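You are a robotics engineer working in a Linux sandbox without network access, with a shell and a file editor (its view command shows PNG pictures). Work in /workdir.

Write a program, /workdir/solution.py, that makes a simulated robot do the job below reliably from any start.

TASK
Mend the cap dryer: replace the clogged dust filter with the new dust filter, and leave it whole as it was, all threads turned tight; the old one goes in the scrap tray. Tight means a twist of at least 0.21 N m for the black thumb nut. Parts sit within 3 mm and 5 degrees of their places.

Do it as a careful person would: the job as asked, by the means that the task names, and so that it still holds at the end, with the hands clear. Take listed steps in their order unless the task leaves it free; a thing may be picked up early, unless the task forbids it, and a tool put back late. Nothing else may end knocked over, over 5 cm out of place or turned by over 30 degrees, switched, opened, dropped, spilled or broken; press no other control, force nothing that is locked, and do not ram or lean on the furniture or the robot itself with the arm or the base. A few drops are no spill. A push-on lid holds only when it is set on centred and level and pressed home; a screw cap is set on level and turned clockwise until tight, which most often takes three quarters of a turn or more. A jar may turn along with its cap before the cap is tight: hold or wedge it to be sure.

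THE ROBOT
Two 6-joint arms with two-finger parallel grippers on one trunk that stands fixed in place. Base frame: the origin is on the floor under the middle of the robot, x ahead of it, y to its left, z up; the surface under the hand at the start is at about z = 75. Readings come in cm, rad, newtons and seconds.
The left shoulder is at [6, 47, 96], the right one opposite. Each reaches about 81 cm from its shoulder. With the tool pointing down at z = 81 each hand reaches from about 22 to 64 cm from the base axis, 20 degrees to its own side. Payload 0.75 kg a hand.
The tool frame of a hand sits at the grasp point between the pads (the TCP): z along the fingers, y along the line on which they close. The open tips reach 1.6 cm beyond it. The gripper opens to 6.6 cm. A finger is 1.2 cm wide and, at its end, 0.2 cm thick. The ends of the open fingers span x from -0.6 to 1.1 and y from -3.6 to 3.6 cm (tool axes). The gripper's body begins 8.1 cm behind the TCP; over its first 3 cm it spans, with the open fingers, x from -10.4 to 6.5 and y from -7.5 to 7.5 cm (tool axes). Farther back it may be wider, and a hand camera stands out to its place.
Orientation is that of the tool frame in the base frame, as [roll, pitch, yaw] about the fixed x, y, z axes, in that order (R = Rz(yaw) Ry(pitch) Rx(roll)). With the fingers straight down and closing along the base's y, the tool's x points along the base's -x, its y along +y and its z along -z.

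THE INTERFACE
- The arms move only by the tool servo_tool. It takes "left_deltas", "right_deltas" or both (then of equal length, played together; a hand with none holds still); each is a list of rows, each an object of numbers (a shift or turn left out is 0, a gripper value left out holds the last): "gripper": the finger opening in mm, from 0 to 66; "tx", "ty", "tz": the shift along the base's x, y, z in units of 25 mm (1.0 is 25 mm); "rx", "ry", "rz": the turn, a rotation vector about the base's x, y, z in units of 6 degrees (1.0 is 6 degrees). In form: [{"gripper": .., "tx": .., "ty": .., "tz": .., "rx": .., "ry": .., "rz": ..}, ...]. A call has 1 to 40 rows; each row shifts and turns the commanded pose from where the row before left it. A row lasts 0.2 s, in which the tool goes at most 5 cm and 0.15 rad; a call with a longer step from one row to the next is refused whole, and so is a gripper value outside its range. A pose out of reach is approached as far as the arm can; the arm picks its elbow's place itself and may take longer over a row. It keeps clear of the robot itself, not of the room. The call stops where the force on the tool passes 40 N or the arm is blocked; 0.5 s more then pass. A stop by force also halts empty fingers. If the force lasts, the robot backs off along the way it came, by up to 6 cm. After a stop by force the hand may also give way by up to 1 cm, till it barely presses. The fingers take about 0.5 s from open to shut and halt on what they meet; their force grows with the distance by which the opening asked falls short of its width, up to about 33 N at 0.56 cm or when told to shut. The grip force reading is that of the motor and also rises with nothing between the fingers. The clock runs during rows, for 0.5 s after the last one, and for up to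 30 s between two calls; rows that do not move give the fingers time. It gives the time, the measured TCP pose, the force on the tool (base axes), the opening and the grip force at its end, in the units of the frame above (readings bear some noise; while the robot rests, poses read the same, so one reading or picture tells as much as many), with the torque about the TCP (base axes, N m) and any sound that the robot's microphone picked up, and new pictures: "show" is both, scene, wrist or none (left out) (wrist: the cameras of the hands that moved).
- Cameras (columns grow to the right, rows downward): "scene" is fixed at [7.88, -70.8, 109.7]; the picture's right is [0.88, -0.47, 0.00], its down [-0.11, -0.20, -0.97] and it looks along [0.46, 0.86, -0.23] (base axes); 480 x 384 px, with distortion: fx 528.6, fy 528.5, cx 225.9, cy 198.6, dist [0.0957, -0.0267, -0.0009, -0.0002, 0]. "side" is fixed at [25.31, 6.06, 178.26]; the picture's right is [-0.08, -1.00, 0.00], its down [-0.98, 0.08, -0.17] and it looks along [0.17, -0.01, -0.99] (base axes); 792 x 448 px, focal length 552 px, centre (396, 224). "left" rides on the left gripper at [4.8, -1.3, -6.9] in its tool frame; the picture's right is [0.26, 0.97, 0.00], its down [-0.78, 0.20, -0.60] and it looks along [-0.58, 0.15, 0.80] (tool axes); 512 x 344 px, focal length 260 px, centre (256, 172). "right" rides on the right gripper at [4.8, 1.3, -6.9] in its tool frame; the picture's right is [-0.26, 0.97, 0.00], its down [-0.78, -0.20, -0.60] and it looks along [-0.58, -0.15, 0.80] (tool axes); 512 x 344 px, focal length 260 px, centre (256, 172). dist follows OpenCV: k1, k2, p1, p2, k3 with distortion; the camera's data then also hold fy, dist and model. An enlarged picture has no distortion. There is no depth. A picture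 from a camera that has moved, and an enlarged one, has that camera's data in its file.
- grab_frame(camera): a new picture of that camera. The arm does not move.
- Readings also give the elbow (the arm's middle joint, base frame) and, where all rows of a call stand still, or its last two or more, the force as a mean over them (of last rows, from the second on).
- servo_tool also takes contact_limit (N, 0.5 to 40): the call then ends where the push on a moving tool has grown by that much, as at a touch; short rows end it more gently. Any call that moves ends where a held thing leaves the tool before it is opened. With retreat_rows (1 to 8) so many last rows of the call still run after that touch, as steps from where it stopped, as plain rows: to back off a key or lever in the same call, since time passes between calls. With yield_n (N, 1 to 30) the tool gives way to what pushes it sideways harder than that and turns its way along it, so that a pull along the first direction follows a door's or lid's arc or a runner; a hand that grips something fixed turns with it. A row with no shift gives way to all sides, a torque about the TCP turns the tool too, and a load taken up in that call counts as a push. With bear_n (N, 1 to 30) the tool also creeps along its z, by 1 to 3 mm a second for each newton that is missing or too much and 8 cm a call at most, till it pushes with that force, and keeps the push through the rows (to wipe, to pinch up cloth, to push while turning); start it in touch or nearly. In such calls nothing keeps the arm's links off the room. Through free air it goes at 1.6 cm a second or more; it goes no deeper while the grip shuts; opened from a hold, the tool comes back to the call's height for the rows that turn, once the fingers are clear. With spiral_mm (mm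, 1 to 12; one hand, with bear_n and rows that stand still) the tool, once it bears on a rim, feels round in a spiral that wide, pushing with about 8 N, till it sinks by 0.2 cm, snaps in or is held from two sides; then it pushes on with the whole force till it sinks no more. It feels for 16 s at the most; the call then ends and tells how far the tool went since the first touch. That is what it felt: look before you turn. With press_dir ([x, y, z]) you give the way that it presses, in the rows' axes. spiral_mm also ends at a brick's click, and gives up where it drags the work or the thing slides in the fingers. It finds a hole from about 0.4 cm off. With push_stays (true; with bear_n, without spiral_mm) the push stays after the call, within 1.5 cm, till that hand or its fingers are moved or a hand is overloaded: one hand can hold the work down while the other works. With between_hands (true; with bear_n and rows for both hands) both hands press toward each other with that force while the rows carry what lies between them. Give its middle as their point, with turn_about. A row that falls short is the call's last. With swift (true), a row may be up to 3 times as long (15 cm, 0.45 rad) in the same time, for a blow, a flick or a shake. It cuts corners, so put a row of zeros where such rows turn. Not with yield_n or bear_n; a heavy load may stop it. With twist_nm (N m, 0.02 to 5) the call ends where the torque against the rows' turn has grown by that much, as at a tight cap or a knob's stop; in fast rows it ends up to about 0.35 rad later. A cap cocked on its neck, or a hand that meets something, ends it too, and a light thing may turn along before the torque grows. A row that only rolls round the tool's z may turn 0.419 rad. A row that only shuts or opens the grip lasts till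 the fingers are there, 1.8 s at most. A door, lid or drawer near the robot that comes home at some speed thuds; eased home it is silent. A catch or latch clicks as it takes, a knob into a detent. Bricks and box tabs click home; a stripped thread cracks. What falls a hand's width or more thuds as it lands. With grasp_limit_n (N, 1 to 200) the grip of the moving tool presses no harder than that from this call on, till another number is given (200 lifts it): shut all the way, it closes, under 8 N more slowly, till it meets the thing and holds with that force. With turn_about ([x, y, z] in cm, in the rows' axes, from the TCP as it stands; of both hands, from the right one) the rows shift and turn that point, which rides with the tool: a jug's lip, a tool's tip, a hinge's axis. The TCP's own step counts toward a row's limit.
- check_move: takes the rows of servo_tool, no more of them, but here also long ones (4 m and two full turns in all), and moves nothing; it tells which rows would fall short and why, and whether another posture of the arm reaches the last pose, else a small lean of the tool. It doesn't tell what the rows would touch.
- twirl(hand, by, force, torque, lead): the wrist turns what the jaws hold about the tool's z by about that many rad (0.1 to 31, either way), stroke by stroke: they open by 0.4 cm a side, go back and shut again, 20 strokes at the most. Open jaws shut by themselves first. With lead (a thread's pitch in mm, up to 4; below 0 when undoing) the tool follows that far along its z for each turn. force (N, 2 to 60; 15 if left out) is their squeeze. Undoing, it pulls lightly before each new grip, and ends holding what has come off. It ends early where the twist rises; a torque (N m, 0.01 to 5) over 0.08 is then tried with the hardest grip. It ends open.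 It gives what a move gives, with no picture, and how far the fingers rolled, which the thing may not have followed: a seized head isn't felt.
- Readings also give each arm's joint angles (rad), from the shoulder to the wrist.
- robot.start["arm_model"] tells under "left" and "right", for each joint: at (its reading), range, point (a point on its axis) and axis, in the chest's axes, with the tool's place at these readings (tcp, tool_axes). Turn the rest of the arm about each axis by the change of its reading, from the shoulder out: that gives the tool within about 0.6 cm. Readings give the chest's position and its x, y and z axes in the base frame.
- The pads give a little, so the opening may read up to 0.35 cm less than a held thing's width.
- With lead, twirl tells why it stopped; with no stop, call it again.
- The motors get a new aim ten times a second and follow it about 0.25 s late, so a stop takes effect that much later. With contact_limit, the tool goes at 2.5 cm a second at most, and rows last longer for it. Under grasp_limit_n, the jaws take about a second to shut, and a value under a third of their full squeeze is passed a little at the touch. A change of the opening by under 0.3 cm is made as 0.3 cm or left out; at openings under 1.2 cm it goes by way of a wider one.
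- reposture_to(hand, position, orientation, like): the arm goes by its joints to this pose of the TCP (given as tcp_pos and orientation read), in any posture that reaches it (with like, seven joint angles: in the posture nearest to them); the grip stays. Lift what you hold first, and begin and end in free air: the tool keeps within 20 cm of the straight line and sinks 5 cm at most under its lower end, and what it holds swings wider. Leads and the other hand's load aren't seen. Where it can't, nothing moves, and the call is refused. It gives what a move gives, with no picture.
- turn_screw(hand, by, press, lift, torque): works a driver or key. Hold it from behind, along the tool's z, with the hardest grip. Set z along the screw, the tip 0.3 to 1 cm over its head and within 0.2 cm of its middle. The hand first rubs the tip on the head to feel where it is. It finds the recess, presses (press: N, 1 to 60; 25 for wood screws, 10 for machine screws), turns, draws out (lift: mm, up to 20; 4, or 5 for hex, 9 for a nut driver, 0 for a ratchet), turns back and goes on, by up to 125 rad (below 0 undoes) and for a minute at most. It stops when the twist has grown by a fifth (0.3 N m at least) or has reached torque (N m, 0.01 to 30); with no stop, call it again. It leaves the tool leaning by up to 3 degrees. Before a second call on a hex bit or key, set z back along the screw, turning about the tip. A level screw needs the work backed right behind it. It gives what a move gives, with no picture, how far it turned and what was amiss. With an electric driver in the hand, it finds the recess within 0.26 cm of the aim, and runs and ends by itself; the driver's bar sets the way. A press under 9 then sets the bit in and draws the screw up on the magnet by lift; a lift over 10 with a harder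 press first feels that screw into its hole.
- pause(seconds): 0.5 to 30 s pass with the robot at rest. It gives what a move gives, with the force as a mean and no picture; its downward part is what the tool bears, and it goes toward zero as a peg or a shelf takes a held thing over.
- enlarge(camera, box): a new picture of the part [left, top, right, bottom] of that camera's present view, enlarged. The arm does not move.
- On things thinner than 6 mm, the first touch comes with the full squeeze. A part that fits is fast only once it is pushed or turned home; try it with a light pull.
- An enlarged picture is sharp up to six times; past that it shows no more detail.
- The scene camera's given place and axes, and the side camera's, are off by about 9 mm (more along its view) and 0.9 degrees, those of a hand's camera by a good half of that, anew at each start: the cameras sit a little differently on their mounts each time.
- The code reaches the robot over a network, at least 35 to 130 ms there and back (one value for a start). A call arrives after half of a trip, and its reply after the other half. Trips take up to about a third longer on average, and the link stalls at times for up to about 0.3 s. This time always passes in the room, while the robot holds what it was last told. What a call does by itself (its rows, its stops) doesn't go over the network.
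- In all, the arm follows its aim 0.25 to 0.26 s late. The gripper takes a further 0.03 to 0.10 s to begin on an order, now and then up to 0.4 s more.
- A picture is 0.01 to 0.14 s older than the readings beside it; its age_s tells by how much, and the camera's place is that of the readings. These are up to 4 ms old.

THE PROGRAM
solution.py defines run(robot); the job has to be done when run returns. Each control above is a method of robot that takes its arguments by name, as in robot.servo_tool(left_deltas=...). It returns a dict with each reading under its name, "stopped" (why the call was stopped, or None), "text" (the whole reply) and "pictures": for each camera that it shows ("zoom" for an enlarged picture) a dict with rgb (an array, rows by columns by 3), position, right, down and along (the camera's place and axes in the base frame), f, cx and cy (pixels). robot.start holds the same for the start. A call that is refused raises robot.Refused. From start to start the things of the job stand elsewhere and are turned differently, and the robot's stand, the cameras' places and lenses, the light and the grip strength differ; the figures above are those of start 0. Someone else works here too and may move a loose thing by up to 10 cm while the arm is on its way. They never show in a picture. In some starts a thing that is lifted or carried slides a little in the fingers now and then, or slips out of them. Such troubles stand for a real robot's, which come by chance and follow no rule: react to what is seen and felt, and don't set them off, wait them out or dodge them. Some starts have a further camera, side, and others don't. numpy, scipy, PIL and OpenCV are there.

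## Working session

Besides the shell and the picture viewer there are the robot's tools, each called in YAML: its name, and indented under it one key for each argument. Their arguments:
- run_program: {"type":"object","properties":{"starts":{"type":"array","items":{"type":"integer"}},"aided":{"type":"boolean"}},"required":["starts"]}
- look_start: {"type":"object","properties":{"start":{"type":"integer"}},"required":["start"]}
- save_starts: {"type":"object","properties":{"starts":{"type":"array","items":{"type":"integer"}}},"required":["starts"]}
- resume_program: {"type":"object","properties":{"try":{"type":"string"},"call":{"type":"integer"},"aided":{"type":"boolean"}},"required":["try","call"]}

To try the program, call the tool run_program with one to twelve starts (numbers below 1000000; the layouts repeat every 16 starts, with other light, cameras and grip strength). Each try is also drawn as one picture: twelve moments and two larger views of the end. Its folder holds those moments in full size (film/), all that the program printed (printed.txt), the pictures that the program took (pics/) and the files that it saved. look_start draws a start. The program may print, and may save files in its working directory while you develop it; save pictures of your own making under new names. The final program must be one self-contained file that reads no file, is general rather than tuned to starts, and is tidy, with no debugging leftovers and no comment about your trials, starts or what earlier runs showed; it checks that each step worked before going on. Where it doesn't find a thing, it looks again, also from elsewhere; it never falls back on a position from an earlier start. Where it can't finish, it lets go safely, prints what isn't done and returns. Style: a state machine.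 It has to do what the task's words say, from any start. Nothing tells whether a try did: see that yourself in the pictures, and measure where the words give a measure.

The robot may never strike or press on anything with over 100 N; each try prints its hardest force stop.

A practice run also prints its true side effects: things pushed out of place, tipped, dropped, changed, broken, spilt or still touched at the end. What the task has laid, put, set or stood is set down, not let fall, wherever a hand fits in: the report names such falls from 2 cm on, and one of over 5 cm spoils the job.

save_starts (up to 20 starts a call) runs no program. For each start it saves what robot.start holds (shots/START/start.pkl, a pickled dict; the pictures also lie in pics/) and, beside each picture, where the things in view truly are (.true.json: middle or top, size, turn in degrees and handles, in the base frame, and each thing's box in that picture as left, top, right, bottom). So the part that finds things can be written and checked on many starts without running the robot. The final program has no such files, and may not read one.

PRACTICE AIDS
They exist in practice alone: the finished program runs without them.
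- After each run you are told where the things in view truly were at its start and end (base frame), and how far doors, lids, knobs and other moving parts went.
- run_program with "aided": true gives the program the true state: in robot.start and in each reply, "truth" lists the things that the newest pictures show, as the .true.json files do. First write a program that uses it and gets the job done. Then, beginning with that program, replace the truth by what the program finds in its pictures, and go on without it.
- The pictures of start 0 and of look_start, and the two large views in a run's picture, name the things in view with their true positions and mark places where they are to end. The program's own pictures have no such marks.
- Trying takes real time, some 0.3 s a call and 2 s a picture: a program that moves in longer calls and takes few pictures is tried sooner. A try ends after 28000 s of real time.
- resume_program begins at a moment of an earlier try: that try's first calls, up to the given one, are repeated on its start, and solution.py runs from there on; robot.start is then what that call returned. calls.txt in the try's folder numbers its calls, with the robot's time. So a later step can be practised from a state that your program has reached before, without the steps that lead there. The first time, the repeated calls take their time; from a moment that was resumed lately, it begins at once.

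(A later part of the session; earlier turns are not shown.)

```bash
cd /workdir && cat src/c_vision.py src/h_parts.py
```

```text
# ---------------------------------------------------------------- pictures, and fitting solids to their edges


class Camera:
    """A camera at the pose T (right, down, along), with the solids that screen its view."""

    def __init__(self, picture, T, screens=()):
        self.f, self.centre = float(picture["f"]), np.array([picture["cx"], picture["cy"]], float)
        self.size = np.array(picture["rgb"].shape[1::-1], float)
        self.T, self.screens = T, list(screens)

    @property
    def eye(self):
        return self.T[:3, 3]

    def project(self, points):
        local = (np.asarray(points, float) - self.eye) @ self.T[:3, :3]
        depth = np.maximum(local[..., 2:], 0.05)
        return self.f * local[..., :2] / depth + self.centre, depth[..., 0]

    def rays(self, pixels):
        pixels = np.asarray(pixels, float)
        local = np.concatenate([(pixels - self.centre) / self.f, np.ones(pixels.shape[:-1] + (1,))], axis=-1)
        return local @ self.T[:3, :3].T

    def on_level(self, pixels, z):
        rays = self.rays(pixels)
        return self.eye + rays * ((z - self.eye[2]) / np.minimum(rays[..., 2:], -1e-3))

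    def inside(self, pixels):
        return ((pixels > 3) & (pixels < self.size - 3)).all(axis=-1)

    def shows(self, points, others=()):
        pixels, depth = self.project(points)
        return self.inside(pixels) & (depth > 2) & ~hidden(list(others) + self.screens, self.eye, points, 0.1)

    def silhouette(self, thing, spacing=5.0):
        """Samples of the edges that the thing turns to the camera, about so many pixels apart."""
        rows = thing.outline(self.eye, spacing * max(norm(self.eye - thing.T[:3, 3]), 8.0) / self.f)
        return rows[~thing.hides(self.eye, rows[:, :3], -0.04)]

    def outline(self, thing, others=()):
        rows = self.silhouette(thing)
        return rows[self.shows(rows[:, :3], others)]

    def normals(self, rows):
        """Pixels of edge samples, and the edges' outward normals in the picture."""
        pixels = self.project(rows[:, :3])[0]
        along = unit(self.project(rows[:, :3] + 0.01 * rows[:, 3:6])[0] - pixels)
        across = np.c_[-along[:, 1], along[:, 0]]
        outward = self.project(rows[:, :3] + 0.01 * rows[:, 6:9])[0] - pixels
        return pixels, across * np.where((outward * across).sum(axis=1) < 0, -1, 1)[:, None]

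    def slopes(self, points, normals, pivot):
        """How the points' pixels move along their normals as the points shift and turn about the pivot."""
        pixels, depth = self.project(points)
        local = np.c_[self.f * normals, -((pixels - self.centre) * normals).sum(axis=1)] / depth[:, None]
        g = local @ self.T[:3, :3].T
        return np.c_[g, np.cross(points - pivot, g)]

    def expected_spread(self, thing, spread, others=()):
        """The covariance of the thing's twist that a picture from here would leave."""
        rows = self.outline(thing, others)
        J = self.slopes(rows[:, :3], self.normals(rows)[1], thing.T[:3, 3])
        return inv(inv(spread) + 0.1 * J.T @ J)


class View(Camera):
    """A camera with its picture: as lightness and two colour tones, and as a field of edges at twice their angle."""

    def __init__(self, picture, T, screens=()):
        super().__init__(picture, T, screens)
        self.rgb = picture["rgb"]
        r, g, b = cv2.split(np.sqrt(self.rgb.astype(np.float32) + 4))
        light = (r + g + b) / 3
        self.tones = cv2.merge([cv2.GaussianBlur(light, (0, 0), 0.7),
                                cv2.GaussianBlur(10 * (r - b) / light, (0, 0), 1.2),
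                                cv2.GaussianBlur(6 * (r + b - 2 * g) / light, (0, 0), 1.2)])
        smooth = cv2.GaussianBlur(self.tones, (0, 0), 1.0)
        gx, gy = cv2.Sobel(smooth, -1, 1, 0) / 4, cv2.Sobel(smooth, -1, 0, 1) / 4
        xx, xy, yy = (gx * gx).sum(-1), (gx * gy).sum(-1), (gy * gy).sum(-1)
        self.field = np.dstack([xx - yy, 2 * xy]) / (xx + yy + 0.3 ** 2)[..., None]

    def sample(self, pixels, image=None):
        return cv2.remap(self.tones if image is None else image, (pixels - 0.5).astype(np.float32), None,
                         cv2.INTER_LINEAR, borderMode=cv2.BORDER_REPLICATE)

    def nearest_edges(self, pixels, normals, reach, brighter_outside=False):
        """For each sample the offset of the likeliest edge within reach, and that edge's clarity (0 to 1)."""
        offsets = np.arange(-math.ceil(reach) - 1.5, math.ceil(reach) + 1.6, 0.5)
        line = pixels[:, None] + offsets[None, :, None] * normals[:, None]
        along = np.c_[-normals[:, 1], normals[:, 0]][:, None]
        left, middle, right = (self.sample(line + k * along) for k in (-1.5, 0, 1.5))
        tones = (left + middle + right) / 3
        offsets, change = offsets[3:-3], tones[:, 4:] - tones[:, :-4]
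        strength = np.maximum(change[..., 0], 0) if brighter_outside else np.linalg.norm(change, axis=-1)
        before, here, after = strength[:, :-2], strength[:, 1:-1], strength[:, 2:]
        slant = 0.6 * np.linalg.norm(right - left, axis=-1)[:, 3:-3]
        clarity = np.maximum(here ** 2 - slant ** 2, 0) / (here ** 2 + slant ** 2 + 0.45 ** 2)
        merit = np.where((here >= before) & (here > after), clarity, 0) * np.exp(-(offsets / reach) ** 2)
        k, best = np.arange(len(pixels)), merit.argmax(axis=1)
        a, b, c = before[k, best], here[k, best], after[k, best]
        found = offsets[best] + 0.25 * np.clip((a - c) / np.minimum(a - 2 * b + c, -1e-6), -2, 2)
        return found, np.where((merit[k, best] > 0) & (b > 0.2), clarity[k, best], 0.0)

    def agreement(self, points, normals):
        """How well each set of points lies on edges that have these normals."""
        pixels, (nx, ny) = self.project(points)[0], normals.T
        edges = self.sample(pixels, self.field)
        along = np.maximum(edges[..., 0] * (nx * nx - ny * ny) + edges[..., 1] * 2 * nx * ny, 0)
        return ((along - 0.2) * self.inside(pixels)).sum(axis=-1)


class Fit:
    """A fitted pose, with the share and number of edge samples that agree, and what they tell of its twist."""

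    def __init__(self, T, share=0.0, count=0, information=np.zeros((6, 6))):
        self.T, self.share, self.count, self.information = T, share, count, information

    @property
    def merit(self):
        return self.count * (self.share - 0.25)

    def holds(self, share=0.45, count=20):
        return self.share >= share and self.count >= count


def fit_step(measures, reach, offset, weight, T):
    """One robust least-squares step from T, given (slopes, misses, clarity) for each view."""
    J, miss, clarity = (np.concatenate(column) for column in zip(*measures))
    step = STILL
    for scale in (0.6, 0.4, 0.3, 0.25):
        w = clarity / (1 + ((miss - J @ step) / (scale * reach + 0.1)) ** 2) ** 2
        information = J.T @ (J * w[:, None])
        step = np.linalg.solve(information + weight, J.T @ (w * miss) + weight @ offset)
    agree = (np.abs(miss - J @ step) < 1.0) & (clarity > 0.2)
    return Fit(nudged(T, step), float(agree.mean()), int(agree.sum()), information)


def fit_edges(view, solids, start, prior, spread, others=(), reaches=(6, 4, 3, 2, 2)):
    """Fit the solids' pose to the view's edges; spread is the covariance of its twist about prior."""
    fit = Fit(start)
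    for reach in reaches:
        rows = view.outline(Placed(solids, fit.T), others)
        if not len(rows):
            return Fit(fit.T)
        pixels, normals = view.normals(rows)
        measure = (view.slopes(rows[:, :3], normals, fit.T[:3, 3]), *view.nearest_edges(pixels, normals, reach))
        fit = fit_step([measure], reach, twist_between(fit.T, prior), inv(spread), fit.T)
    return fit


def sketch(view, solids, T, others):
    """Unhidden edge samples of the solids, in the picture or not, and their normals."""
    rows = view.silhouette(Placed(solids, T), 7.0)
    rows = rows[~hidden(list(others) + view.screens, view.eye, rows[:, :3], 0.0)]
    return rows[:, :3], view.normals(rows)[1]


def scan(view, solids, guess, radius, turns=(0.0,), others=(), keep=4):
    """The poses, up to radius beside guess and turned by any of turns, whose outlines lie best on edges."""
    step = 2.5 * norm(view.eye - guess[:3, 3]) / view.f
    axis = step * np.arange(-int(radius / step), int(radius / step) + 1)
    moves = grid(axis, axis, [0.0])
    tiles = np.round(moves / 8) * 8
    score = np.zeros((len(turns), len(moves)))
    for tile in np.unique(tiles, axis=0):
        members = (tiles == tile).all(axis=1)
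        for k, turn in enumerate(turns):
            points, normals = sketch(view, solids, shift(*tile) @ guess @ spin("z", turn), others)
            if len(points):
                score[k, members] = view.agreement(points + (moves[members] - tile)[:, None], normals)
    best = score.max(axis=0)
    plane = best.reshape(len(axis), -1)
    peaks = np.flatnonzero(plane >= cv2.dilate(plane, np.ones((5, 5), np.uint8)))
    return [shift(*moves[k]) @ guess @ spin("z", turns[score[:, k].argmax()])
            for k in peaks[np.argsort(-best[peaks])[:keep]]]


def likely_poses(view, solids, guess, spread, others=(), keep=3):
    """Of many poses drawn from the spread about guess, those whose outlines lie best on edges."""
    points, normals = sketch(view, solids, guess, others)
    if not len(points):
        return []
    draws = np.random.default_rng(0).standard_normal((4000, 6)) @ np.linalg.cholesky(spread).T

    def scores(twists):
        moved = points + twists[:, None, :3] + np.cross(twists[:, None, 3:], points - guess[:3, 3])
        return view.agreement(moved, normals)

    twists = 1.3 * draws
    for scale in (0.4, 0.15):
        twists = (twists[np.argsort(-scores(twists))[:8], None] + scale * draws[:1600].reshape(8, -1, 6)).reshape(-1, 6)
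    merit = scores(twists).reshape(8, -1)
    best = twists.reshape(8, -1, 6)[np.arange(8), merit.argmax(axis=1)]
    return [nudged(guess, twist) for twist in best[np.argsort(-merit.max(axis=1))[:keep]]]


def locate(view, solids, guess, spread, others=(), radius=0.0, turns=(0.0,)):
    """Fits of the solids within the spread about guess, and from a scan round it, the best first."""
    fits = [fit_edges(view, solids, start, guess, spread, others)
            for start in [guess] + likely_poses(view, solids, guess, spread, others)]
    if radius:
        fits += [fit_edges(view, solids, start, start, spread, others)
                 for start in scan(view, solids, guess, radius, turns, others)]
    return sorted(fits, key=lambda fit: -fit.merit)


def find_patch(views, likeness, half, guess, radius, turns, others=()):
    """The level rectangle of that half size, near guess, that best covers what has the likeness (1, not -1).

    Gives its pose, and the mean likeness of what is seen of it.
    """
    step, reach = 0.4, radius + norm(half) + 3
    axis = np.arange(-round(reach / step), round(reach / step) + 1) * step
    points = apply(guess, grid(axis, axis, [0.0]))
    votes, seen = np.zeros((2, len(points)))
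    for view in views:
        shown = view.shows(points, others)
        pixels = view.project(points[shown])[0].astype(int)
        votes[shown] += likeness(view, view.tones[pixels[:, 1], pixels[:, 0]])
        seen += shown
    chart = np.c_[votes / np.maximum(seen, 1), seen > 0].reshape(len(axis), len(axis), 2)
    inner, outer = (tuple(2 * round(h / step) + 1 for h in half[::-1] + rim) for rim in (0.0, 2.0))
    away, best = np.hypot(axis[:, None], axis), (-np.inf,)
    for turn in turns:
        back = cv2.getRotationMatrix2D((len(axis) // 2,) * 2, -math.degrees(turn), 1.0)
        turned = cv2.warpAffine(chart, back, chart.shape[:2])
        within, wider = (cv2.boxFilter(turned, -1, size, normalize=False) for size in (inner, outer))
        spilt = (wider - within).sum(axis=-1) / 2
        score = np.where(away < radius, within[..., 0] - spilt - 3 * away, -np.inf)
        i, j = np.unravel_index(score.argmax(), score.shape)
        if score[i, j] > best[0]:
            cover = within[i, j, 0] / max(within[i, j, 1], 0.2 * np.prod(inner))
            best = (score[i, j], guess @ spin("z", turn) @ shift(axis[i], axis[j]), cover)
    return best[1:]
# ---------------------------------------------------------------- the dryer's parts, and what stands round them

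HEADINGS = around(24)
HALF_ROUND = around(36)[:18]   # the base and the hood look the same turned half round

PLATFORM = (17.3, 83.7)   # x and z of the front edge of the robot's own stand
BOARD_TOP = 75.8
BOARD_HALF = np.array([17.5, 32.0])
TRAY = [Box(6.25, 6.25, 0.0, 2.5)]
TRAY_FLOOR = 0.4
TILTED = 0.12   # a part that tilts more leans on something

STUD_X = 8.2
BASE_TOP = 5.5
BASE = Box(10.5, 5.75, 0.25, BASE_TOP, 0.7)
POST = Cylinder(0.37, 5.5, 11.5, drawn="")
STUDS = {x: Cylinder(0.3, 5.5, 7.0, x, "st") for x in (-STUD_X, STUD_X)}


class Site(enum.Enum):
    DRYER, BOARD, TRAY, HAND, ASTRAY = range(5)


class Part:
    """A part that is gripped across an upright round handle, width wide, at the height grip above its foot.

    Coming down to its seat, its foot is free of the dryer down to clear and meets a pin or a hole at entry.
    On the board it takes up about the radius bulk.
    yaw_cost is that of seating it turned to another of the HEADINGS than it came with.
    """

    round, yaw_cost = True, 0.5
    turns = (0.0,)   # at which to look for it when it may have been moved
    leeway = 0.3     # how far beside its seat it may seem to sit
    guide = 0.0      # the height above its foot of the hole or pin that finds the seat
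    threaded = False
    shifted = False  # whether it has had to make room

    def __init__(self, name, seat_x, seat_z):
        self.name, self.seat = name, shift(seat_x, 0.0, seat_z)
        self.site, self.pose = Site.DRYER, None

    @property
    def gape(self):
        return self.width + 1.6

    def lies_at(self, site, T):
        """The part is off the dryer."""
        self.site, self.pose = site, T


class Disc(Part):
    width, entry, clear, bulk = 2.08, 11.5, 13.0, 4.5

    def __init__(self, name, seat_z, thickness, inner):
        super().__init__(name, 0.0, seat_z)
        self.grip, self.top = thickness + 0.85, thickness + 1.3
        self.hull = [Cylinder(3.585, 0.0, thickness), Cylinder(1.1, thickness, self.top, drawn="ts")]
        self.solids = self.hull + [Ring(inner, thickness), Ring(0.44, self.top)]


class Hood(Part):
    round, yaw_cost, turns = False, math.inf, wrap(HALF_ROUND, math.pi)
    width, grip, top, entry, clear, bulk = 3.45, 11.2, 13.5, 7.2, 13.0, 7.0
    hull = [Cylinder(4.17, 0.0, 7.0), Cylinder(1.8, 7.0, 12.7, drawn="sb"), Cylinder(1.55, 12.7, 13.5, drawn="t"),
            Box(9.68, 1.5, 0.0, 0.5, top_only=True)]
    solids = hull + [Ring(1.38, 13.5), Ring(0.37, 0.5, STUD_X), Ring(0.37, 0.5, -STUD_X)]


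class Cage(Part):
    yaw_cost, turns, leeway = np.tile((1.5, math.inf), 12), np.radians([0, -7.5, 7.5, 15]), 0.14
    width, grip, top, entry, clear, bulk, guide = 2.01, 6.8, 7.8, 15.2, 20.3, 8.5, 4.5
    hull = [Cylinder(7.7, 0.0, 2.5), Cylinder(6.3, 2.5, 4.6), Cylinder(4.2, 4.6, 5.95), Cylinder(1.04, 5.95, 7.75)]
    solids = [Ring(7.68, 0.6), Ring(7.23, 0.6), Cylinder(2.18, 5.5, 5.97, drawn="t"), hull[-1],
              Ribs(12, zip((7.4, 7.22, 6.67, 5.8, 4.64, 3.25, 1.69), (0.55, 1.74, 2.87, 3.88, 4.73, 5.38, 5.78)), 0.26)]


class Nut(Part):
    yaw_cost = 0.0
    width, grip, top, entry, clear, bulk = 2.5, 1.0, 1.4, 7.2, 9.5, 2.5
    hull = [Cylinder(1.37, 0.35, 1.4)]
    solids = hull + [Ring(0.33, 1.4)]
    tight_z, pitch, thread_turns = 6.0, 0.1, 6.2

    def __init__(self, name, seat_x):
        super().__init__(name, seat_x, self.tight_z)
        self.threaded = self.tight = True
        self.turns_out, self.height_error, self.wound = 0.0, 0.0, False

    @property
    def rise(self):
        """How far it stands above its tight place."""
        return self.seat[2, 3] - self.tight_z

    def seen_at(self, z):
        """Take in a measured height. Till the nut is wound, that only tells the error of the view."""
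        if not self.wound:
            self.height_error = z - self.seat[2, 3]
        self.seat = shift(self.seat[0, 3], 0.0, self.tight_z + np.clip(z - self.height_error - self.tight_z, 0.0, 0.7))

    def lies_at(self, site, T):
        super().lies_at(site, T)
        self.threaded, self.tight, self.turns_out = False, False, self.thread_turns
        self.seat = shift(self.seat[0, 3], 0.0, self.tight_z + self.pitch * self.thread_turns)


class Bench:
    """Where everything is."""

    def __init__(self, belief):
        self.belief, self.board, self.tray = belief, None, None
        self.bad_spots = []   # where a part couldn't be set down
        self.cage, self.hood = Cage("dome cage", 0.0, 13.4), Hood("air hood", 0.0, 5.5)
        self.nuts = [Nut("first thumb nut", -STUD_X), Nut("second thumb nut", STUD_X)]
        self.guard, self.charcoal = Disc("filter guard", 10.0, 0.4, 3.25), Disc("charcoal filter", 8.0, 0.7, 3.36)
        self.clogged, self.fresh = Disc("clogged dust filter", 5.5, 1.2, 3.36), Disc("new dust filter", 5.5, 1.2, 3.36)
        self.fresh.site = None
        self.parts = [self.cage, *self.nuts, self.hood, self.guard, self.charcoal, self.clogged, self.fresh]

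    @property
    def dryer(self):
        return self.belief.dryer

    def pose_of(self, part):
        return self.dryer @ part.seat if part.site is Site.DRYER else part.pose

    def site_at(self, T):
        """Where a loose part at the pose T is."""
        if T[2, 3] > BOARD_TOP + 4 or tilt_of(T) > TILTED:
            return Site.ASTRAY
        return Site.TRAY if np.abs(apply(inv(self.tray), T[:3, 3])[:2]).max() < 3.2 else Site.BOARD

    def lift_from(self, part, T, site):
        """How far the part has to rise from the pose T to be free."""
        if site is Site.DRYER or (site is Site.ASTRAY and T[2, 3] > BOARD_TOP + 4):
            return max(2.5, self.dryer[2, 3] + part.clear - T[2, 3])
        return 5.0 if site is Site.TRAY or tilt_of(T) > TILTED else 2.5

    def has_room(self, part, T):
        """Whether the part could stand on the board at the pose T."""
        room = min(thing.distance(T[:3, 3] + 0.3 * UP) for thing in self.obstacles(part, tray=False))
        return room > 0.8 * part.hull[0].radius

    def standing(self, but=None):
        return [part for part in self.parts if part.site not in (None, Site.HAND) and part is not but]

    def screens(self, but=None):
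        """What may hide a thing from a camera."""
        return [Placed([BASE], self.dryer)] + [Placed(p.solids, self.pose_of(p)) for p in self.standing(but)]

    def dryer_model(self, but=None):
        """The solids by which the dryer is known in a picture, and the things that only hide it."""
        outer = [p for p in (self.cage, self.hood, *self.nuts) if p.site is Site.DRYER and p is not but]
        studs = [STUDS[nut.seat[0, 3]] for nut in self.nuts if nut.site is not Site.DRYER]
        return ([BASE, *studs] + [Placed(p.solids, p.seat) for p in outer],
                [Placed(p.solids, self.pose_of(p)) for p in self.standing() if p not in outer])

    def obstacles(self, but=None, tray=True):
        things = [Placed([BASE, POST, *STUDS.values()], self.dryer)]
        things += [Placed(part.hull, self.pose_of(part)) for part in self.standing(but)]
        return things + ([Placed(TRAY, self.tray)] if tray else [])

    def surroundings(self, points):
        """The distance from each point to the robot's platform, and to where boxes or a leaflet may stand."""
        x, y, z = np.moveaxis(apply(inv(self.board), points), -1, 0)
        return np.minimum.reduce([corner_distance(points[..., 0] - PLATFORM[0], points[..., 2] - PLATFORM[1]),
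                                  corner_distance(BOARD_HALF[1] + 2.0 - np.abs(y), z - 10.6),
                                  corner_distance(BOARD_HALF[0] + 3.5 + 0.25 * z - x, z - 26.0)])

    def room_at(self, points, but=None, tray=True):
        """The distance from each point to the nearest thing."""
        if self.board is None:
            return points[..., 2] - (BOARD_TOP + 23.0)
        return np.minimum.reduce([points[..., 2] - BOARD_TOP, self.surroundings(points)]
                                 + [thing.distance(points) for thing in self.obstacles(but, tray)])

    def margin_at(self, points):
        """How far each point lies within the board's edge."""
        return (BOARD_HALF - np.abs(apply(inv(self.board), points)[..., :2])).min(axis=-1)
```

```bash
cd /workdir && cat src/i_plan.py src/e_chain.py; cat dev/harness.py
```

```text
# ---------------------------------------------------------------- planning

LEANS = np.radians(np.arange(-35, 36, 5))
LEAN_COSTS = 4 * LEANS ** 2 + 15 * np.maximum(LEANS - 0.15, 0) ** 2   # the camera sees badly from low down
STROKE_HEIGHT = 1.0   # of the pads above a nut's foot
NUT_GAPE = 3.8
CROWDED = 9.0         # the cost of having to make room
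HEADROOM = 14.5       # above this over the board, no loose part can be in the way
SWEEP = 0.8           # of one stroke; it turns the eight-sided nut on by one side


def skin_of(part):
    return np.vstack([solid.skin() for solid in part.hull])


class Planner:
    """Chooses postures, grasps, places and routes by their cost; what can't be done costs infinitely much."""

    def __init__(self, bench, arms):
        self.bench, self.arms = bench, arms

    def arm_room(self, arm, q, **leaving_out):
        """The least distance of the gripper's body, wrist and forearm from anything, for each posture."""
        _, elbow, wrist, tool = arm.chain.frames(q)
        limbs = np.concatenate([apply(wrist, np.outer((0, 3, 6), UP)),
                                apply(elbow, np.outer((0, 7, 14, 20, 25), UP))], axis=-2)
        return np.minimum(self.bench.room_at(apply(tool, arm.body), **leaving_out).min(axis=-1),
                          self.bench.room_at(limbs, **leaving_out).min(axis=-1) - 4.0)

    def pose_cost(self, arm, tools, opening, **leaving_out):
        """The cost of standing at each of the tool poses."""
        q = arm.chain.solve(tools)
        cost = arm.chain.strain(q)
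        open_to = np.isfinite(cost)
        if open_to.any():
            body = self.arm_room(arm, q[open_to], **leaving_out)
            fingers = self.bench.room_at(apply(tools[open_to], finger_points(opening)), **leaving_out).min(axis=-1)
            cost[open_to] += np.where((body > 0.45) & (fingers > 0.12), 2 * np.maximum(1.5 - body, 0) ** 2, np.inf)
        return cost

    def place_cost(self, arm, part, poses, holds, site):
        """The cost of lifting the part from poses, or lowering it to them; holds are its poses in the tool frame."""
        tools = poses @ inv(holds)
        lift = self.bench.lift_from(part, poses.reshape(-1, 4, 4)[0], site)
        return np.maximum(*(self.pose_cost(arm, shift(z=z) @ tools, part.gape, but=part, tray=site is not Site.TRAY)
                            for z in (0.0, lift)))

    def past_held(self, arm, part, tool, hold):
        """The camera with the tool at that pose, the dryer's model, and what hides it."""
        solids, others = self.bench.dryer_model(but=part)
        screens = [Placed(part.hull, tool @ hold)] + [other for other in others if other.solids is not part.solids]
        return arm.camera_at(tool, part.width), Placed(solids, self.bench.dryer), screens

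    def blur(self, arm, part, tool, hold):
        """How badly a picture from this pose would show the dryer's place, and that of the held part."""
        camera, model, screens = self.past_held(arm, part, tool, hold)
        prior = spread_of(0.4, 0.4, 0.2, 0.01, 0.01, 0.04)
        dryer = camera.expected_spread(model, prior, screens)
        own = camera.expected_spread(Placed(part.solids, tool @ hold), prior)
        return tuple(math.sqrt(s[0, 0] + s[1, 1] + (0 if part.round and s is own else STUD_X ** 2 * s[5, 5]))
                     for s in (dryer, own))

    def with_sight(self, arm, part, cost, poses, holds):
        """The costs with that of the view added, for the cheapest of the ways to hold the part over its seat."""
        poses, holds = (np.broadcast_to(T, cost.shape + (4, 4)).reshape(-1, 4, 4) for T in (poses, holds))
        total, lift = np.full(cost.size, np.inf), shift(z=part.clear - part.seat[2, 3])
        for k in np.argsort(cost, axis=None)[:120]:
            if cost.flat[k] < total.min() + (0 if part.round else 3):
                dryer, own = self.blur(arm, part, lift @ poses[k] @ inv(holds[k]), holds[k])
                total[k] = cost.flat[k] + min(4 * dryer, 1.0) + 10 * own
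        return total.reshape(cost.shape)

    def grasps(self, arm, part, site):
        """The ways for the arm to take the part to the site, as (cost, hold), the cheapest first."""
        holds = inv(shift(z=part.grip) @ pointing_down(HEADINGS[:, None], LEANS) @ shift(*-PADS))
        here = self.bench.pose_of(part)
        fits = Placed(part.hull, np.eye(4)).distance(apply(inv(holds), arm.body)).min(axis=-1) > 0.5
        cost = np.where(fits, LEAN_COSTS, np.inf) + self.place_cost(arm, part, here, holds, part.site)
        if site is not Site.BOARD:
            there = self.place_cost(arm, part, self.goal(part, site), holds, site)
            cost = cost + np.minimum(there, there.min(axis=0) + (np.min(part.yaw_cost) if site is Site.DRYER else 0))
        if not part.round:
            cost = self.with_sight(arm, part, cost, self.goal(part, Site.DRYER), holds)
        cost, holds = cost.ravel(), holds.reshape(-1, 4, 4)
        return [(cost[k], holds[k]) for k in np.argsort(cost)[:12] if np.isfinite(cost[k])]

    def goal(self, part, site):
        return self.bench.dryer @ part.seat if site is Site.DRYER else self.bench.tray @ shift(z=TRAY_FLOOR)

    def places(self, part, site, taker):
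        """The poses that the part may take at the site, with their costs."""
        if site is Site.BOARD:
            return self.free_spots(part, taker)
        turned = part.yaw_cost if site is Site.DRYER else 0.0
        return self.goal(part, site) @ spin("z", HEADINGS), np.where(HEADINGS == 0, 0.0, turned)

    def placing(self, arm, part, hold, site, poses, cost):
        """The cost and the pose of the best of these places for the held part."""
        poses = shift(z=max(0.0, 0.2 - apply(inv(hold), finger_points(part.gape))[:, 2].min())) @ poses
        rough = cost + arm.chain.strain(arm.chain.solve(poses @ inv(hold)))
        likely = np.argsort(rough)[:400]
        poses, cost = poses[likely], cost[likely] + self.place_cost(arm, part, poses[likely], hold, site)
        if site is Site.DRYER:
            cost = self.with_sight(arm, part, cost, poses, hold)
        return cost.min(), poses[cost.argmin()]

    def reach_costs(self, arm, part, spots):
        """How awkward it is for the arm to take the part from each spot."""
        away, leans = arm.chain.shoulder - spots[:, :3, 3], LEANS[LEANS >= 0]
        tools = shift(z=part.grip + 3) @ spots[:, None] @ pointing_down(np.arctan2(away[:, 1:2], away[:, :1]), leans)
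        return (arm.chain.strain(arm.chain.solve(tools @ shift(*-PADS))) + 4 * leans ** 2).min(axis=1)

    def spot_costs(self, part, spots, but):
        """For each spot and heading, how tight a place it is for the part."""
        bench, skin, middles = self.bench, skin_of(part), spots[:, :3, 3] + 0.4 * UP

        def room_at(points):
            return np.minimum.reduce([thing.distance(points) for thing in bench.obstacles(but)]
                                     + [bench.surroundings(points) + 0.5])

        radius, cost = part.hull[0].radius, np.full((len(spots), len(HEADINGS)), np.inf)
        margin = bench.margin_at(middles) - 0.55 * radius
        free = (room_at(middles) > max(radius + 1.2, 4.0)) & (margin > 1.0)
        poses = spots[free, None] @ spin("z", HEADINGS[:1 if part.round else None])
        room = room_at(apply(poses, skin[skin[:, 2] == skin[:, 2].min()] * (1, 1, 0) + 0.4 * UP)).min(axis=-1)
        cost[free] = np.where(room > 1.2, 0.12 * np.maximum(4.0 - room, 0) ** 2, np.inf)
        extra = 0.1 * np.maximum(3.5 - margin, 0) ** 2 + 0.01 * np.linalg.norm(middles - bench.dryer[:3, 3], axis=-1)
        for T in bench.bad_spots:
            extra += np.maximum(part.bulk + 8 - np.linalg.norm(spots[:, :2, 3] - T[:2, 3], axis=-1), 0)
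        if part is bench.hood:   # it would be in the gripper's way
            for T in (bench.dryer, bench.tray, bench.pose_of(bench.fresh)):
                extra += 0.03 * np.maximum(16 - np.linalg.norm(spots[:, :2, 3] - T[:2, 3], axis=-1), 0) ** 2
        return cost + extra[:, None]

    def crowding(self, part, spots):
        """For each spot of the part, the least cost found for then parking the parts that are still to come off."""
        bench, waiting = self.bench, []
        for later in [bench.hood, bench.clogged, bench.guard, bench.charcoal, *bench.nuts]:
            if later is part or later.site is not Site.DRYER or bench.fresh.site is Site.DRYER:
                continue
            arms = self.takers(later, Site.DRYER)
            reach = np.min([self.reach_costs(arm, later, spots) for arm in arms[:1] or self.arms], axis=0)
            if later is bench.clogged:   # it needs a spot only if it has to change hands
                scrappers = self.takers(later, Site.TRAY)
                if not scrappers or set(arms) & set(scrappers):
                    continue
                reach += self.reach_costs(scrappers[0], later, spots)
            waiting.append((later.bulk, reach + self.spot_costs(later, spots, part).min(axis=1)))
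        apart = np.linalg.norm(spots[:, None, :2, 3] - spots[:, :2, 3], axis=-1)
        best, dice = np.full(len(spots), np.inf), np.random.default_rng(0)
        for _ in range(24):
            room, total = apart - part.bulk, np.zeros(len(spots))
            for bulk, cost in waiting:
                usable = np.flatnonzero(np.isfinite(cost))
                if len(usable):
                    offers = np.where(room[:, usable] > bulk, cost[usable], CROWDED)
                    pick = (offers + spots[usable, :2, 3] @ dice.normal(0, 0.06, 2)).argmin(axis=1)
                    total += offers[np.arange(len(spots)), pick]
                    room = np.minimum(room, apart[usable[pick]] - bulk)
                else:
                    total += CROWDED
            best = np.minimum(best, total)
        return best

    def free_spots(self, part, taker):
        """Poses on the board where the part may wait till the taker fetches it, with their costs."""
        x, y = grid(span(-15, 15, 1.5), span(-30, 30, 1.5)).T
        spots = shift(*apply(self.bench.board, np.c_[x, y, 0 * x]).T[:2], BOARD_TOP)
        crowding = self.crowding(part, spots)
        if part is self.bench.cage and not part.shifted:   # where it is in the way, the other arm can move it on
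            handed_on = np.max([self.reach_costs(arm, part, spots) for arm in self.arms], axis=0)
            crowding = np.minimum(crowding, handed_on + CROWDED)
        cost = self.spot_costs(part, spots, part) + (self.reach_costs(taker, part, spots) + crowding)[:, None]
        return (spots[:, None] @ spin("z", HEADINGS)).reshape(-1, 4, 4), cost.ravel()

    def transfer(self, part, site, busy):
        """The cost, arm, hold, site and taker of the part's next move; by way of the board if need be."""
        for target, taker in [(site, None)] + [(Site.BOARD, taker) for taker in self.takers(part, site)]:
            best = (np.inf,)
            for arm in sorted(self.arms, key=lambda arm: arm is not busy):
                grasps = self.grasps(arm, part, target)
                places = self.places(part, target, taker or arm) if grasps else None
                for cost, hold in grasps:
                    cost += 0.5 * (arm is not busy)
                    if cost + places[1].min() + 0.5 < best[0]:
                        cost += self.placing(arm, part, hold, target, *places)[0]
                        best = (cost, arm, hold) if cost < best[0] else best
            if np.isfinite(best[0]):
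                return (*best, target, taker or best[1])
        return np.inf, None, None, None, None

    def takers(self, part, site):
        """The arms that could put the part at the site, the handiest first."""
        if site is Site.BOARD:
            return []
        holds = inv(shift(z=part.grip) @ pointing_down(HEADINGS[:, None], LEANS) @ shift(*-PADS))
        tools = shift(z=np.array([0.0, self.bench.lift_from(part, self.goal(part, site), site)]))[:, None, None]
        tools = tools @ self.goal(part, site) @ inv(holds)
        costs = {arm: (arm.chain.strain(arm.chain.solve(tools)).max(axis=0) + LEAN_COSTS).min() for arm in self.arms}
        return sorted((arm for arm in self.arms if np.isfinite(costs[arm])), key=costs.get)

    def strokes(self, nut, busy):
        """The arm for turning the nut, and its tool's pose in the nut's frame at mid-stroke."""
        rolls, leans = around(64), np.radians([0, 4, 8, 11, 14, 17, 20, 23])
        half = round(SWEEP / 2 / rolls[1])
        axes = shift(z=STROKE_HEIGHT) @ pointing_down(around(16)[:, None], leans)
        tools = axes[:, :, None] @ spin("z", rolls) @ shift(-0.6 * PADS[0], 0.0, -PADS[2])
        down, best = shift(z=-nut.rise) @ self.bench.pose_of(nut) @ tools, (np.inf,)
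        for arm in self.arms:
            cost = self.pose_cost(arm, down, NUT_GAPE, but=nut)
            cost = np.maximum(cost, arm.chain.strain(arm.chain.solve(shift(z=1.0) @ down)))
            cost += 30 * tools[..., 2, 1] ** 2 + 25 * leans[:, None] ** 2 + 0.5 * (arm is not busy)
            above = np.maximum(*(self.pose_cost(arm, shift(z=z) @ down[:, :, ::2], NUT_GAPE, but=nut)
                                 for z in (1.5, 3.0))).repeat(2, axis=-1)
            total = np.max([np.roll(cost, k, axis=-1) for k in range(-half, half + 1)], axis=0) + 0.3 * above
            if total.min() < best[0]:
                best = (total.min(), arm, tools.reshape(-1, 4, 4)[total.argmin()])
        if not np.isfinite(best[0]):
            raise Trouble("no arm can turn the %s" % nut.name)
        return best[1:]

    def peek(self, arm, part, hold, seat, used):
        """A pose near the seat from which the dryer shows well beside the held part, away from the poses used."""
        over = shift(z=part.clear - part.seat[2, 3]) @ seat @ inv(hold)
        moves = [(0.0, 0.0, 0.0)] + [(r * math.cos(a), r * math.sin(a), z) for a in around(8)
                                     for r, z in ((3.5, 1.0), (7.0, 1.0), (11.0, 1.0))]
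        tools = shift(*np.transpose(moves)) @ over
        cost = self.pose_cost(arm, tools, part.width) + 0.04 * np.linalg.norm(moves, axis=1)
        cost[1:][self.bench.room_at(apply(tools[1:] @ hold, skin_of(part))).min(axis=-1) < 1.4] = np.inf
        for k in np.flatnonzero(np.isfinite(cost)):
            camera, model, screens = self.past_held(arm, part, tools[k], hold)
            cost[k] += 10 * self.blur(arm, part, tools[k], hold)[0]
            cost[k] += 0.1 * max(GOOD_VIEW - len(camera.outline(model, screens)), 0)
            cost[k] += sum(max(9.0 - norm((tools[k] - T)[:2, 3]), 0) for T in used)
        return tools[cost.argmin()]

    def viewpoint(self, arm, point, height, used=()):
        """A pose from which the camera looks down on the point from that height, unlike the poses used so far."""
        tools = pointing_down(HEADINGS[:, None], LEANS).reshape(-1, 4, 4)
        rays = tools[:, :3, :3] @ arm.camera_at(np.eye(4), WIDE_OPEN).rays((256, 135))
        eyes = point + rays * (height / np.minimum(rays[:, 2:], -0.2))
< truncated lines 242-277 >
..., end in ((A, start), (B, goal)) if norm(twist_between(T, end)) > 0.3] + [goal])
        best = (np.inf,)
        for way in ways:
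            q = arm.chain.solve(np.array([start] + way))
            tools = np.concatenate([arm.chain.path(a, b, 1.0) for a, b in zip(q, q[1:])])
            q = arm.chain.solve(tools)
            room = np.minimum(self.arm_room(arm, q), self.bench.room_at(apply(tools, points)).min(axis=-1))
            strain = np.minimum(arm.chain.strain(q), 30)
            steps = np.diff(apply(tools, PADS), axis=0)
            is_low = apply(tools[1:], points)[..., 2].min(axis=-1) < BOARD_TOP + HEADROOM
            length = np.linalg.norm(steps, axis=1).sum() + 4 * np.linalg.norm(steps[is_low, :2], axis=1).sum()
            cost = 0.04 * length + 0.2 * len(way) + 0.3 * (np.maximum(2.5 - room, 0) ** 2).sum() + 0.02 * strain.sum()
            if room.min() > min(0.5, room[0] - 0.2, room[-1] - 0.2) and cost < best[0]:
                best = (cost, way)
        if not np.isfinite(best[0]):
            raise Trouble("the %s hand finds no clear way" % arm.name)
        return best[1]
# ---------------------------------------------------------------- arm kinematics

MOVING = [0, 1, 3, 4, 5, 6]   # the entries of a seven-angle reading that are joints


class Chain:
    """A turret, two links and a spherical wrist. Angles and poses may come in arrays."""

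    def __init__(self, model, chest):
        at, points = np.array(model["at"], float)[MOVING], np.array(model["point"], float)[MOVING]
        self.limits = np.array(model["range"], float)[MOVING]
        self.sense = float(np.sign(model["axis"][0][2]))
        self.shoulder = points[1] + chest
        upper = points[2] - points[1]
        self.upper, self.fore, self.hand = norm(upper), norm(points[4] - points[2]), norm(model["tcp"] - points[4])
        self.crook = math.atan2((spin("z", -self.sense * at[0])[:3, :3] @ upper)[0], upper[2]) - at[1]

    def frames(self, q):
        """The poses of the turret, the elbow, the wrist and the tool."""
        turn, lift, fold, roll, pitch, twist = np.moveaxis(q, -1, 0)
        turret = shift(*self.shoulder) @ spin("z", self.sense * turn)
        elbow = turret @ spin("y", lift + self.crook) @ shift(z=self.upper) @ spin("y", fold - self.crook)
        wrist = elbow @ shift(z=self.fore) @ spin("z", self.sense * roll) @ spin("y", pitch)
        return turret, elbow, wrist, wrist @ spin("z", self.sense * twist) @ shift(z=self.hand)

    def forward(self, q):
        return self.frames(q)[3]

    def jacobian(self, q):
        turret, elbow, wrist, tool = self.frames(q)
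        axes = np.array([self.sense * UP, turret[:3, 1], turret[:3, 1],
                         self.sense * elbow[:3, 2], wrist[:3, 1], self.sense * wrist[:3, 2]])
        points = np.array([frame[:3, 3] for frame in (turret, turret, elbow, wrist, wrist, wrist)])
        return np.vstack([np.cross(axes, tool[:3, 3] - points).T, axes.T])

    def wrist_of(self, T):
        return T[..., :3, 3] - self.hand * T[..., :3, 2]

    def solve(self, T):
        """The elbow-up joint angles for T; the arm is stretched towards a pose that is too far."""
        x, y, z = np.moveaxis(self.wrist_of(T) - self.shoulder, -1, 0)
        a, b, turn = self.upper, self.fore, np.arctan2(y, x)
        fold = np.arccos(np.clip((x * x + y * y + z * z - a * a - b * b) / (2 * a * b), -1, 1))
        lift = np.arctan2(np.hypot(x, y), z) - np.arctan2(b * np.sin(fold), a + b * np.cos(fold))
        R = spin("y", -lift - fold) @ spin("z", -turn) @ T
        return np.stack([self.sense * turn, lift - self.crook, fold + self.crook,
                         self.sense * np.arctan2(R[..., 1, 2], R[..., 0, 2]), np.arccos(np.clip(R[..., 2, 2], -1, 1)),
                         self.sense * np.arctan2(R[..., 2, 1], -R[..., 2, 0])], axis=-1)

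    def strain(self, q):
        """How awkward a posture is: 0 for an easy one, infinite near a joint's end or a singularity."""
        room = np.minimum(q - self.limits[:, 0], self.limits[:, 1] - q)
        spare = np.stack([room[..., 1], room[..., 2], 2 * room[..., 4], room[..., 5] - 0.1,
                          q[..., 2] - self.crook - 0.1, q[..., 4] - 0.2, 1.5 - np.abs(q[..., 3])], axis=-1)
        return np.where((spare > 0.1).all(axis=-1), (8 * np.maximum(0.55 - spare, 0) ** 2).sum(axis=-1), np.inf)

    def path(self, start, goal, step):
        """Tool poses between two postures, at most step apart; the wrist goes straight and its joints evenly."""
        A, B = self.forward(start), self.forward(goal)
        change = np.abs(goal - start)
        turn = change[3:].max() + change[0] if change[5] > 1.2 else 1.1 * norm(twist_between(A, B)[3:])
        count = max(1, math.ceil(max(norm(B[:3, 3] - A[:3, 3]) / step, turn / 0.11)))
        share = np.arange(count + 1)[:, None] / count
        poses = self.forward(start + share * (goal - start))
        poses[:, :3, 3] += self.wrist_of(A) + share * (self.wrist_of(B) - self.wrist_of(A)) - self.wrist_of(poses)
        return poses
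# ======================= development harness =======================
import sys, pickle, time, io, os, traceback
np.set_printoptions(precision=2, suppress=True, linewidth=200)
RESUME = None; STOP = None; PATCH = None; HOOK = None
_G = globals()
class _P(pickle.Pickler):
    def persistent_id(s, o):
        if isinstance(o, _Rec): return 'robot'
        if isinstance(o, enum.Enum): return ('enum', type(o).__name__, o.name)
        if isinstance(o, type) and _G.get(o.__name__) is o: return ('class', o.__name__)
class _U(pickle.Unpickler):
    def persistent_load(s, k): return s.robot if k == 'robot' else _G[k[1]][k[2]] if k[0] == 'enum' else _G[k[1]]
def dump(o, path):
    with open(path, 'wb') as f: _P(f).dump(o)
def load(path, robot=None):
    u = _U(open(path, 'rb')); u.robot = robot; return u.load()
class _Rec:
    def __init__(s, robot):
        s.r, s.start, s.Refused, s.n, s.t, s.truth, s.calls = robot, robot.start, robot.Refused, 0, 0.0, {}, open('rows.txt', 'w', buffering=1); s.take(robot.start)
    def take(s, r):
        seen = {}
        for t in r.get('truth', []): seen.setdefault(t['name'], []).append(t)
        s.truth.update(seen); s.t = r.get('t', s.t); s.last = r
    def __getattr__(s, name):
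        def f(**kw):
            r = getattr(s.r, name)(**kw); s.n += 1; s.take(r)
            for side in ('left', 'right'):
                if side + '_deltas' in kw:
                    rows = kw[side + '_deltas']; tot = np.sum([[x[k] for k in ('tx', 'ty', 'tz', 'rx', 'ry', 'rz')] for x in rows], axis=0) * ([2.5] * 3 + [6] * 3)
                    print(s.n, '%.1f' % s.t, side[0], len(rows), tot, rows[-1].get('gripper', ''), {k: v for k, v in kw.items() if 'deltas' not in k} or '', '|', r[side + '_tcp_pos'], 'F', r[side + '_contact_force'], 'M', r[side + '_moment'], 'w', r[side + '_gripper_width'], 'q', r[side + '_joint angles'], r['stopped'] or '', file=s.calls)
            extra = [l for l in r['text'].split('\n') if 'sound' in l.lower()]
            if r['stopped'] or extra: print('    ! call', s.n, r['stopped'], extra)
            if 'bear_n' in kw: print('    bear', kw['bear_n'], kw.get('spiral_mm'), r['text'].split('\n')[0][:260])
            return r
        return f
def fmt(e): return '%s %s' % (np.round(e[:3], 2), np.round(np.degrees(e[3:]), 1))
def bright(rgb, g=1.4): return np.ascontiguousarray(np.clip(255 * (rgb[..., ::-1] / 255.) ** (1 / g), 0, 255).astype(np.uint8))
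def overlay(view, things, text=''):
    s = 1.5; im = cv2.resize(bright(view.rgb, 1.5), None, fx=s, fy=s, interpolation=cv2.INTER_CUBIC)
    for k, t in enumerate(things):
        rows = view.outline(t, things[:k] + things[k + 1:])
        for q in view.project(rows[::2, :3])[0]: cv2.circle(im, tuple(np.int32((q * s - .5) * 16)), 14, [(0, 255, 0), (0, 0, 255), (255, 0, 255), (0, 255, 255)][k % 4], -1, cv2.LINE_AA, 4)
    cv2.putText(im, text, (5, 505), 0, .7, (0, 255, 255), 2); return im
def scene_things(job):
    b = job.bench; things = []
    if b.dryer is not None: things.append(Placed([BASE], b.dryer))
    if job.steps and job.part.site is Site.HAND: things.append(Placed(job.part.solids, job.arm.T @ job.hold))
    if b.dryer is not None: things += [Placed(p.solids, b.pose_of(p)) for p in b.standing()]
    if b.tray is not None: things.append(Placed(TRAY, b.tray))
    return things
def _instrument(job, rec):
    pend = []
    def flush():
        while pend:
            n, v, tag = pend.pop()
            cv2.imwrite('o%04d.jpg' % n, overlay(v, scene_things(job), '%d %s' % (n, tag)), [1, 85])
    look, play = Arm.look, Arm.play
    def look2(a):
        v = look(a); pend.append((rec.n, v, job.state.name)); dump((v, job), 'v%04d.pkl' % rec.n) if KEEP_VIEWS else None; return v
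    def play2(a, *args, **kw): flush(); return play(a, *args, **kw)
    Arm.look, Arm.play = look2, play2
    loc, take, last = locate, Belief.take_in, {}
    fe = fit_edges
    def fe2(*a, **k): last['fit'] = f = fe(*a, **k); return f
    def loc2(views, solids, guess, *a, **k):
        t = time.process_time(); fits = loc(views, solids, guess, *a, **k); f = fits[0]
        if 'try_tilts' not in (sys._getframe(2).f_code.co_name,) and sys._getframe(1).f_code.co_name != 'sight' and not (QUIET and f.share > 0.6):
            print('    %d %s %.2f/%d' % (rec.n, sys._getframe(1).f_code.co_name, f.share, f.count), fmt(twist_between(guess, f.T)), 'at', f.T[:3, 3], 'tilt %.1f' % np.degrees(tilt_of(f.T)), '%.1fs' % (time.process_time() - t))
        return fits
    def take2(b, arm, *a):
        D, T = b.dryer, arm.T; ok = take(b, arm, *a); f = last['fit']
        if not (QUIET and f.share > 0.6): print('    %d sight %s %.2f/%d' % (rec.n, 'ok' if ok else 'FAILED', f.share, f.count), 'tool rel', fmt(twist_between(inv(D) @ T, inv(b.dryer) @ arm.T)), 'dryer', b.dryer[:3, 3], '%.1f' % np.degrees(yaw_of(b.dryer)), 'off', np.degrees(arm.offsets).round(1))
        return ok
    _G['fit_edges'], _G['locate'], Belief.take_in = fe2, loc2, take2
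    fm = fit_mount
    def fm2(shots, nominal):
        f = fm(shots, nominal); print('    mount %.2f' % f.share, fmt(twist_between(nominal, f.T))); return f
    _G['fit_mount'] = fm2
    pd = Arm.press_down
    def pd2(a, *args, **kw):
        T, t = a.T, rec.t; pd(a, *args, **kw); H = a.T @ job.hold
        print('    pressed', fmt(twist_between(T, a.T)), 'part in dryer', (inv(job.bench.dryer) @ H)[:3, 3], 'F', a.force, '%.1fs' % (rec.t - t))
    Arm.press_down = pd2
    sr = Arm.steer
    def sr2(a, T, point, *args):
        m = lambda: twist_between(a.T @ shift(*point), T @ shift(*point)); m0, n0 = m(), rec.n; sr(a, T, point, *args); print('    steer', fmt(m0), '->', fmt(m()), rec.n - n0)
    Arm.steer = sr2
    wr = Job.wrench
    def wr2(j, *a):
        r = wr(j, *a); print('    wrench', a, np.array(r)); return r
    Job.wrench = wr2
    wi = Job.wind
    def wi2(j, *a, **k):
        r = wi(j, *a, **k); nut = j.part; mid = j.stroke_pose(); ax = np.array([unit(mid[:3, 0] * (1, 1, 0)), unit(mid[:3, 1] * (1, 1, 0)), UP])
        tr = min(rec.truth.get('black thumb nut', [dict(centre=[0, 0, 0], yaw=0)]), key=lambda x: norm(np.array(x['centre']) - j.bench.pose_of(nut)[:3, 3]))
        print('    wind', np.array(a), k or '', 'out %.2f rise %.2f' % (nut.turns_out, nut.rise), 'nut-axis', last.get('found'), last.get('set'), 'droop %.2f' % j.droop, 't %.0f' % rec.t, *((tr['centre'], tr['yaw']) if rec.truth else ()), '' if r else 'STOPPED'); return r
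    Job.wind = wi2
    dh = Job.dryer_hangs
    def dh2(j):
        QUIET.append(1); l = _G['locate']; fits = []
        def l3(*a, **k): r = loc(*a, **k); fits.append(r[0]); return r
        _G['locate'] = l3
        try: r = dh(j)
        finally: QUIET.pop(); _G['locate'] = l
        D, nut = j.bench.dryer, j.part
        print('    %d hangs' % rec.n, r, 'rise %.2f' % (j.arm.T @ j.hold - D @ nut.seat)[2, 3], ['%.2f/%d d=%.2f' % (f.share, f.count, ((f.T - D) @ nut.seat)[2, 3]) for f in fits], 'Fz', j.arm.force[2]); return r
    Job.dryer_hangs = dh2
    def rel(j):
        mid = j.stroke_pose(); ax = np.array([unit(mid[:3, 0] * (1, 1, 0)), unit(mid[:3, 1] * (1, 1, 0)), UP])
        return ax @ (j.bench.pose_of(j.part)[:3, 3] + STROKE_HEIGHT * UP - apply(j.arm.T, (0, 0, PADS[2])))
    sn, cn = Job.see_nut, Job.centre_on_nut
    def sn2(j):
        QUIET.append(1)
        try: sn(j)
        except Trouble: print('    see_nut failed', last['fit'].share); raise
        finally: QUIET.pop()
        last['found'] = rel(j)
    def cn2(j, *a):
        r = cn(j, *a); last['set'] = rel(j); return r
    Job.see_nut, Job.centre_on_nut = sn2, cn2
    st = Planner.strokes
    def st2(p, *a):
        r = st(p, *a); print('    strokes', r[0].name, 'lean %.0f' % np.degrees(np.arccos(-r[1][2, 2]))); return r
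    Planner.strokes = st2
    ho = Job.hood_offset
    def ho2(j, v):
        r = ho(j, v); print('    hood offset', j.bench.dryer[:2, :2] @ r, '%.2f/%d' % (last['fit'].share, last['fit'].count)); return r
    Job.hood_offset = ho2
    def wrapped(state):
        f = getattr(Job, state.name.lower())
        def g(j):
            if sys._getframe(1).f_code.co_name != 'run': return f(j)
            flush(); dump(j, 's%04d.pkl' % rec.n) if not os.path.exists('s%04d.pkl' % rec.n) else None
            info = ''
            if state is State.APPROACH: info = '%s -> %s lean %.0f' % (j.arm.name, j.site.name, np.degrees(np.arccos(-j.hold[2, 2])))
            if state is State.RECOVER or state is State.GIVE_UP: info = '!!!!!! ' + j.last_trouble
            if state is State.CHOOSE and j.steps:
                nm = j.part.name.replace('new ', '').replace('first', 'black').replace('second', 'black')
                info = [(t['centre'], t['yaw'], t['tilt']) for k in (nm, 'dryer base') for t in rec.truth.get(k, [])] or ''
            print('%d t=%.0f real=%.0f %s %s' % (rec.n, rec.t, time.time() - rec.t0, state.name, j.part.name if j.steps else ''), info)
            if HOOK: HOOK(j, rec)
            if STOP and STOP(j): return State.END
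            return f(j)
        setattr(Job, state.name.lower(), g)
    for state in State:
        if state is not State.END: wrapped(state)
    return flush
KEEP_VIEWS = True; QUIET = []
def run(robot):
    out = sys.stdout; sys.stdout = open('log.txt', 'w', buffering=1); rec = _Rec(robot); rec.t0 = time.time()
    try:
        if RESUME:
            job = load(RESUME, rec); rec.n = int(RESUME[-8:-4])
            for a in job.arms: a.take_readings(robot.start) if a.name + '_tcp_pos' in robot.start else None
        else: job = Job(rec)
        flush = _instrument(job, rec)
        if PATCH: PATCH(job, rec)
        job.run(); flush()
    except Exception: traceback.print_exc(file=sys.stdout)
    sys.stdout = out
    lines = open('log.txt').read().split('\n')
    print('\n'.join([l[:200] for l in lines if '!!!' in l or 'wrench' in l][:30] + [l[:300] for l in lines[-3:]]))
```

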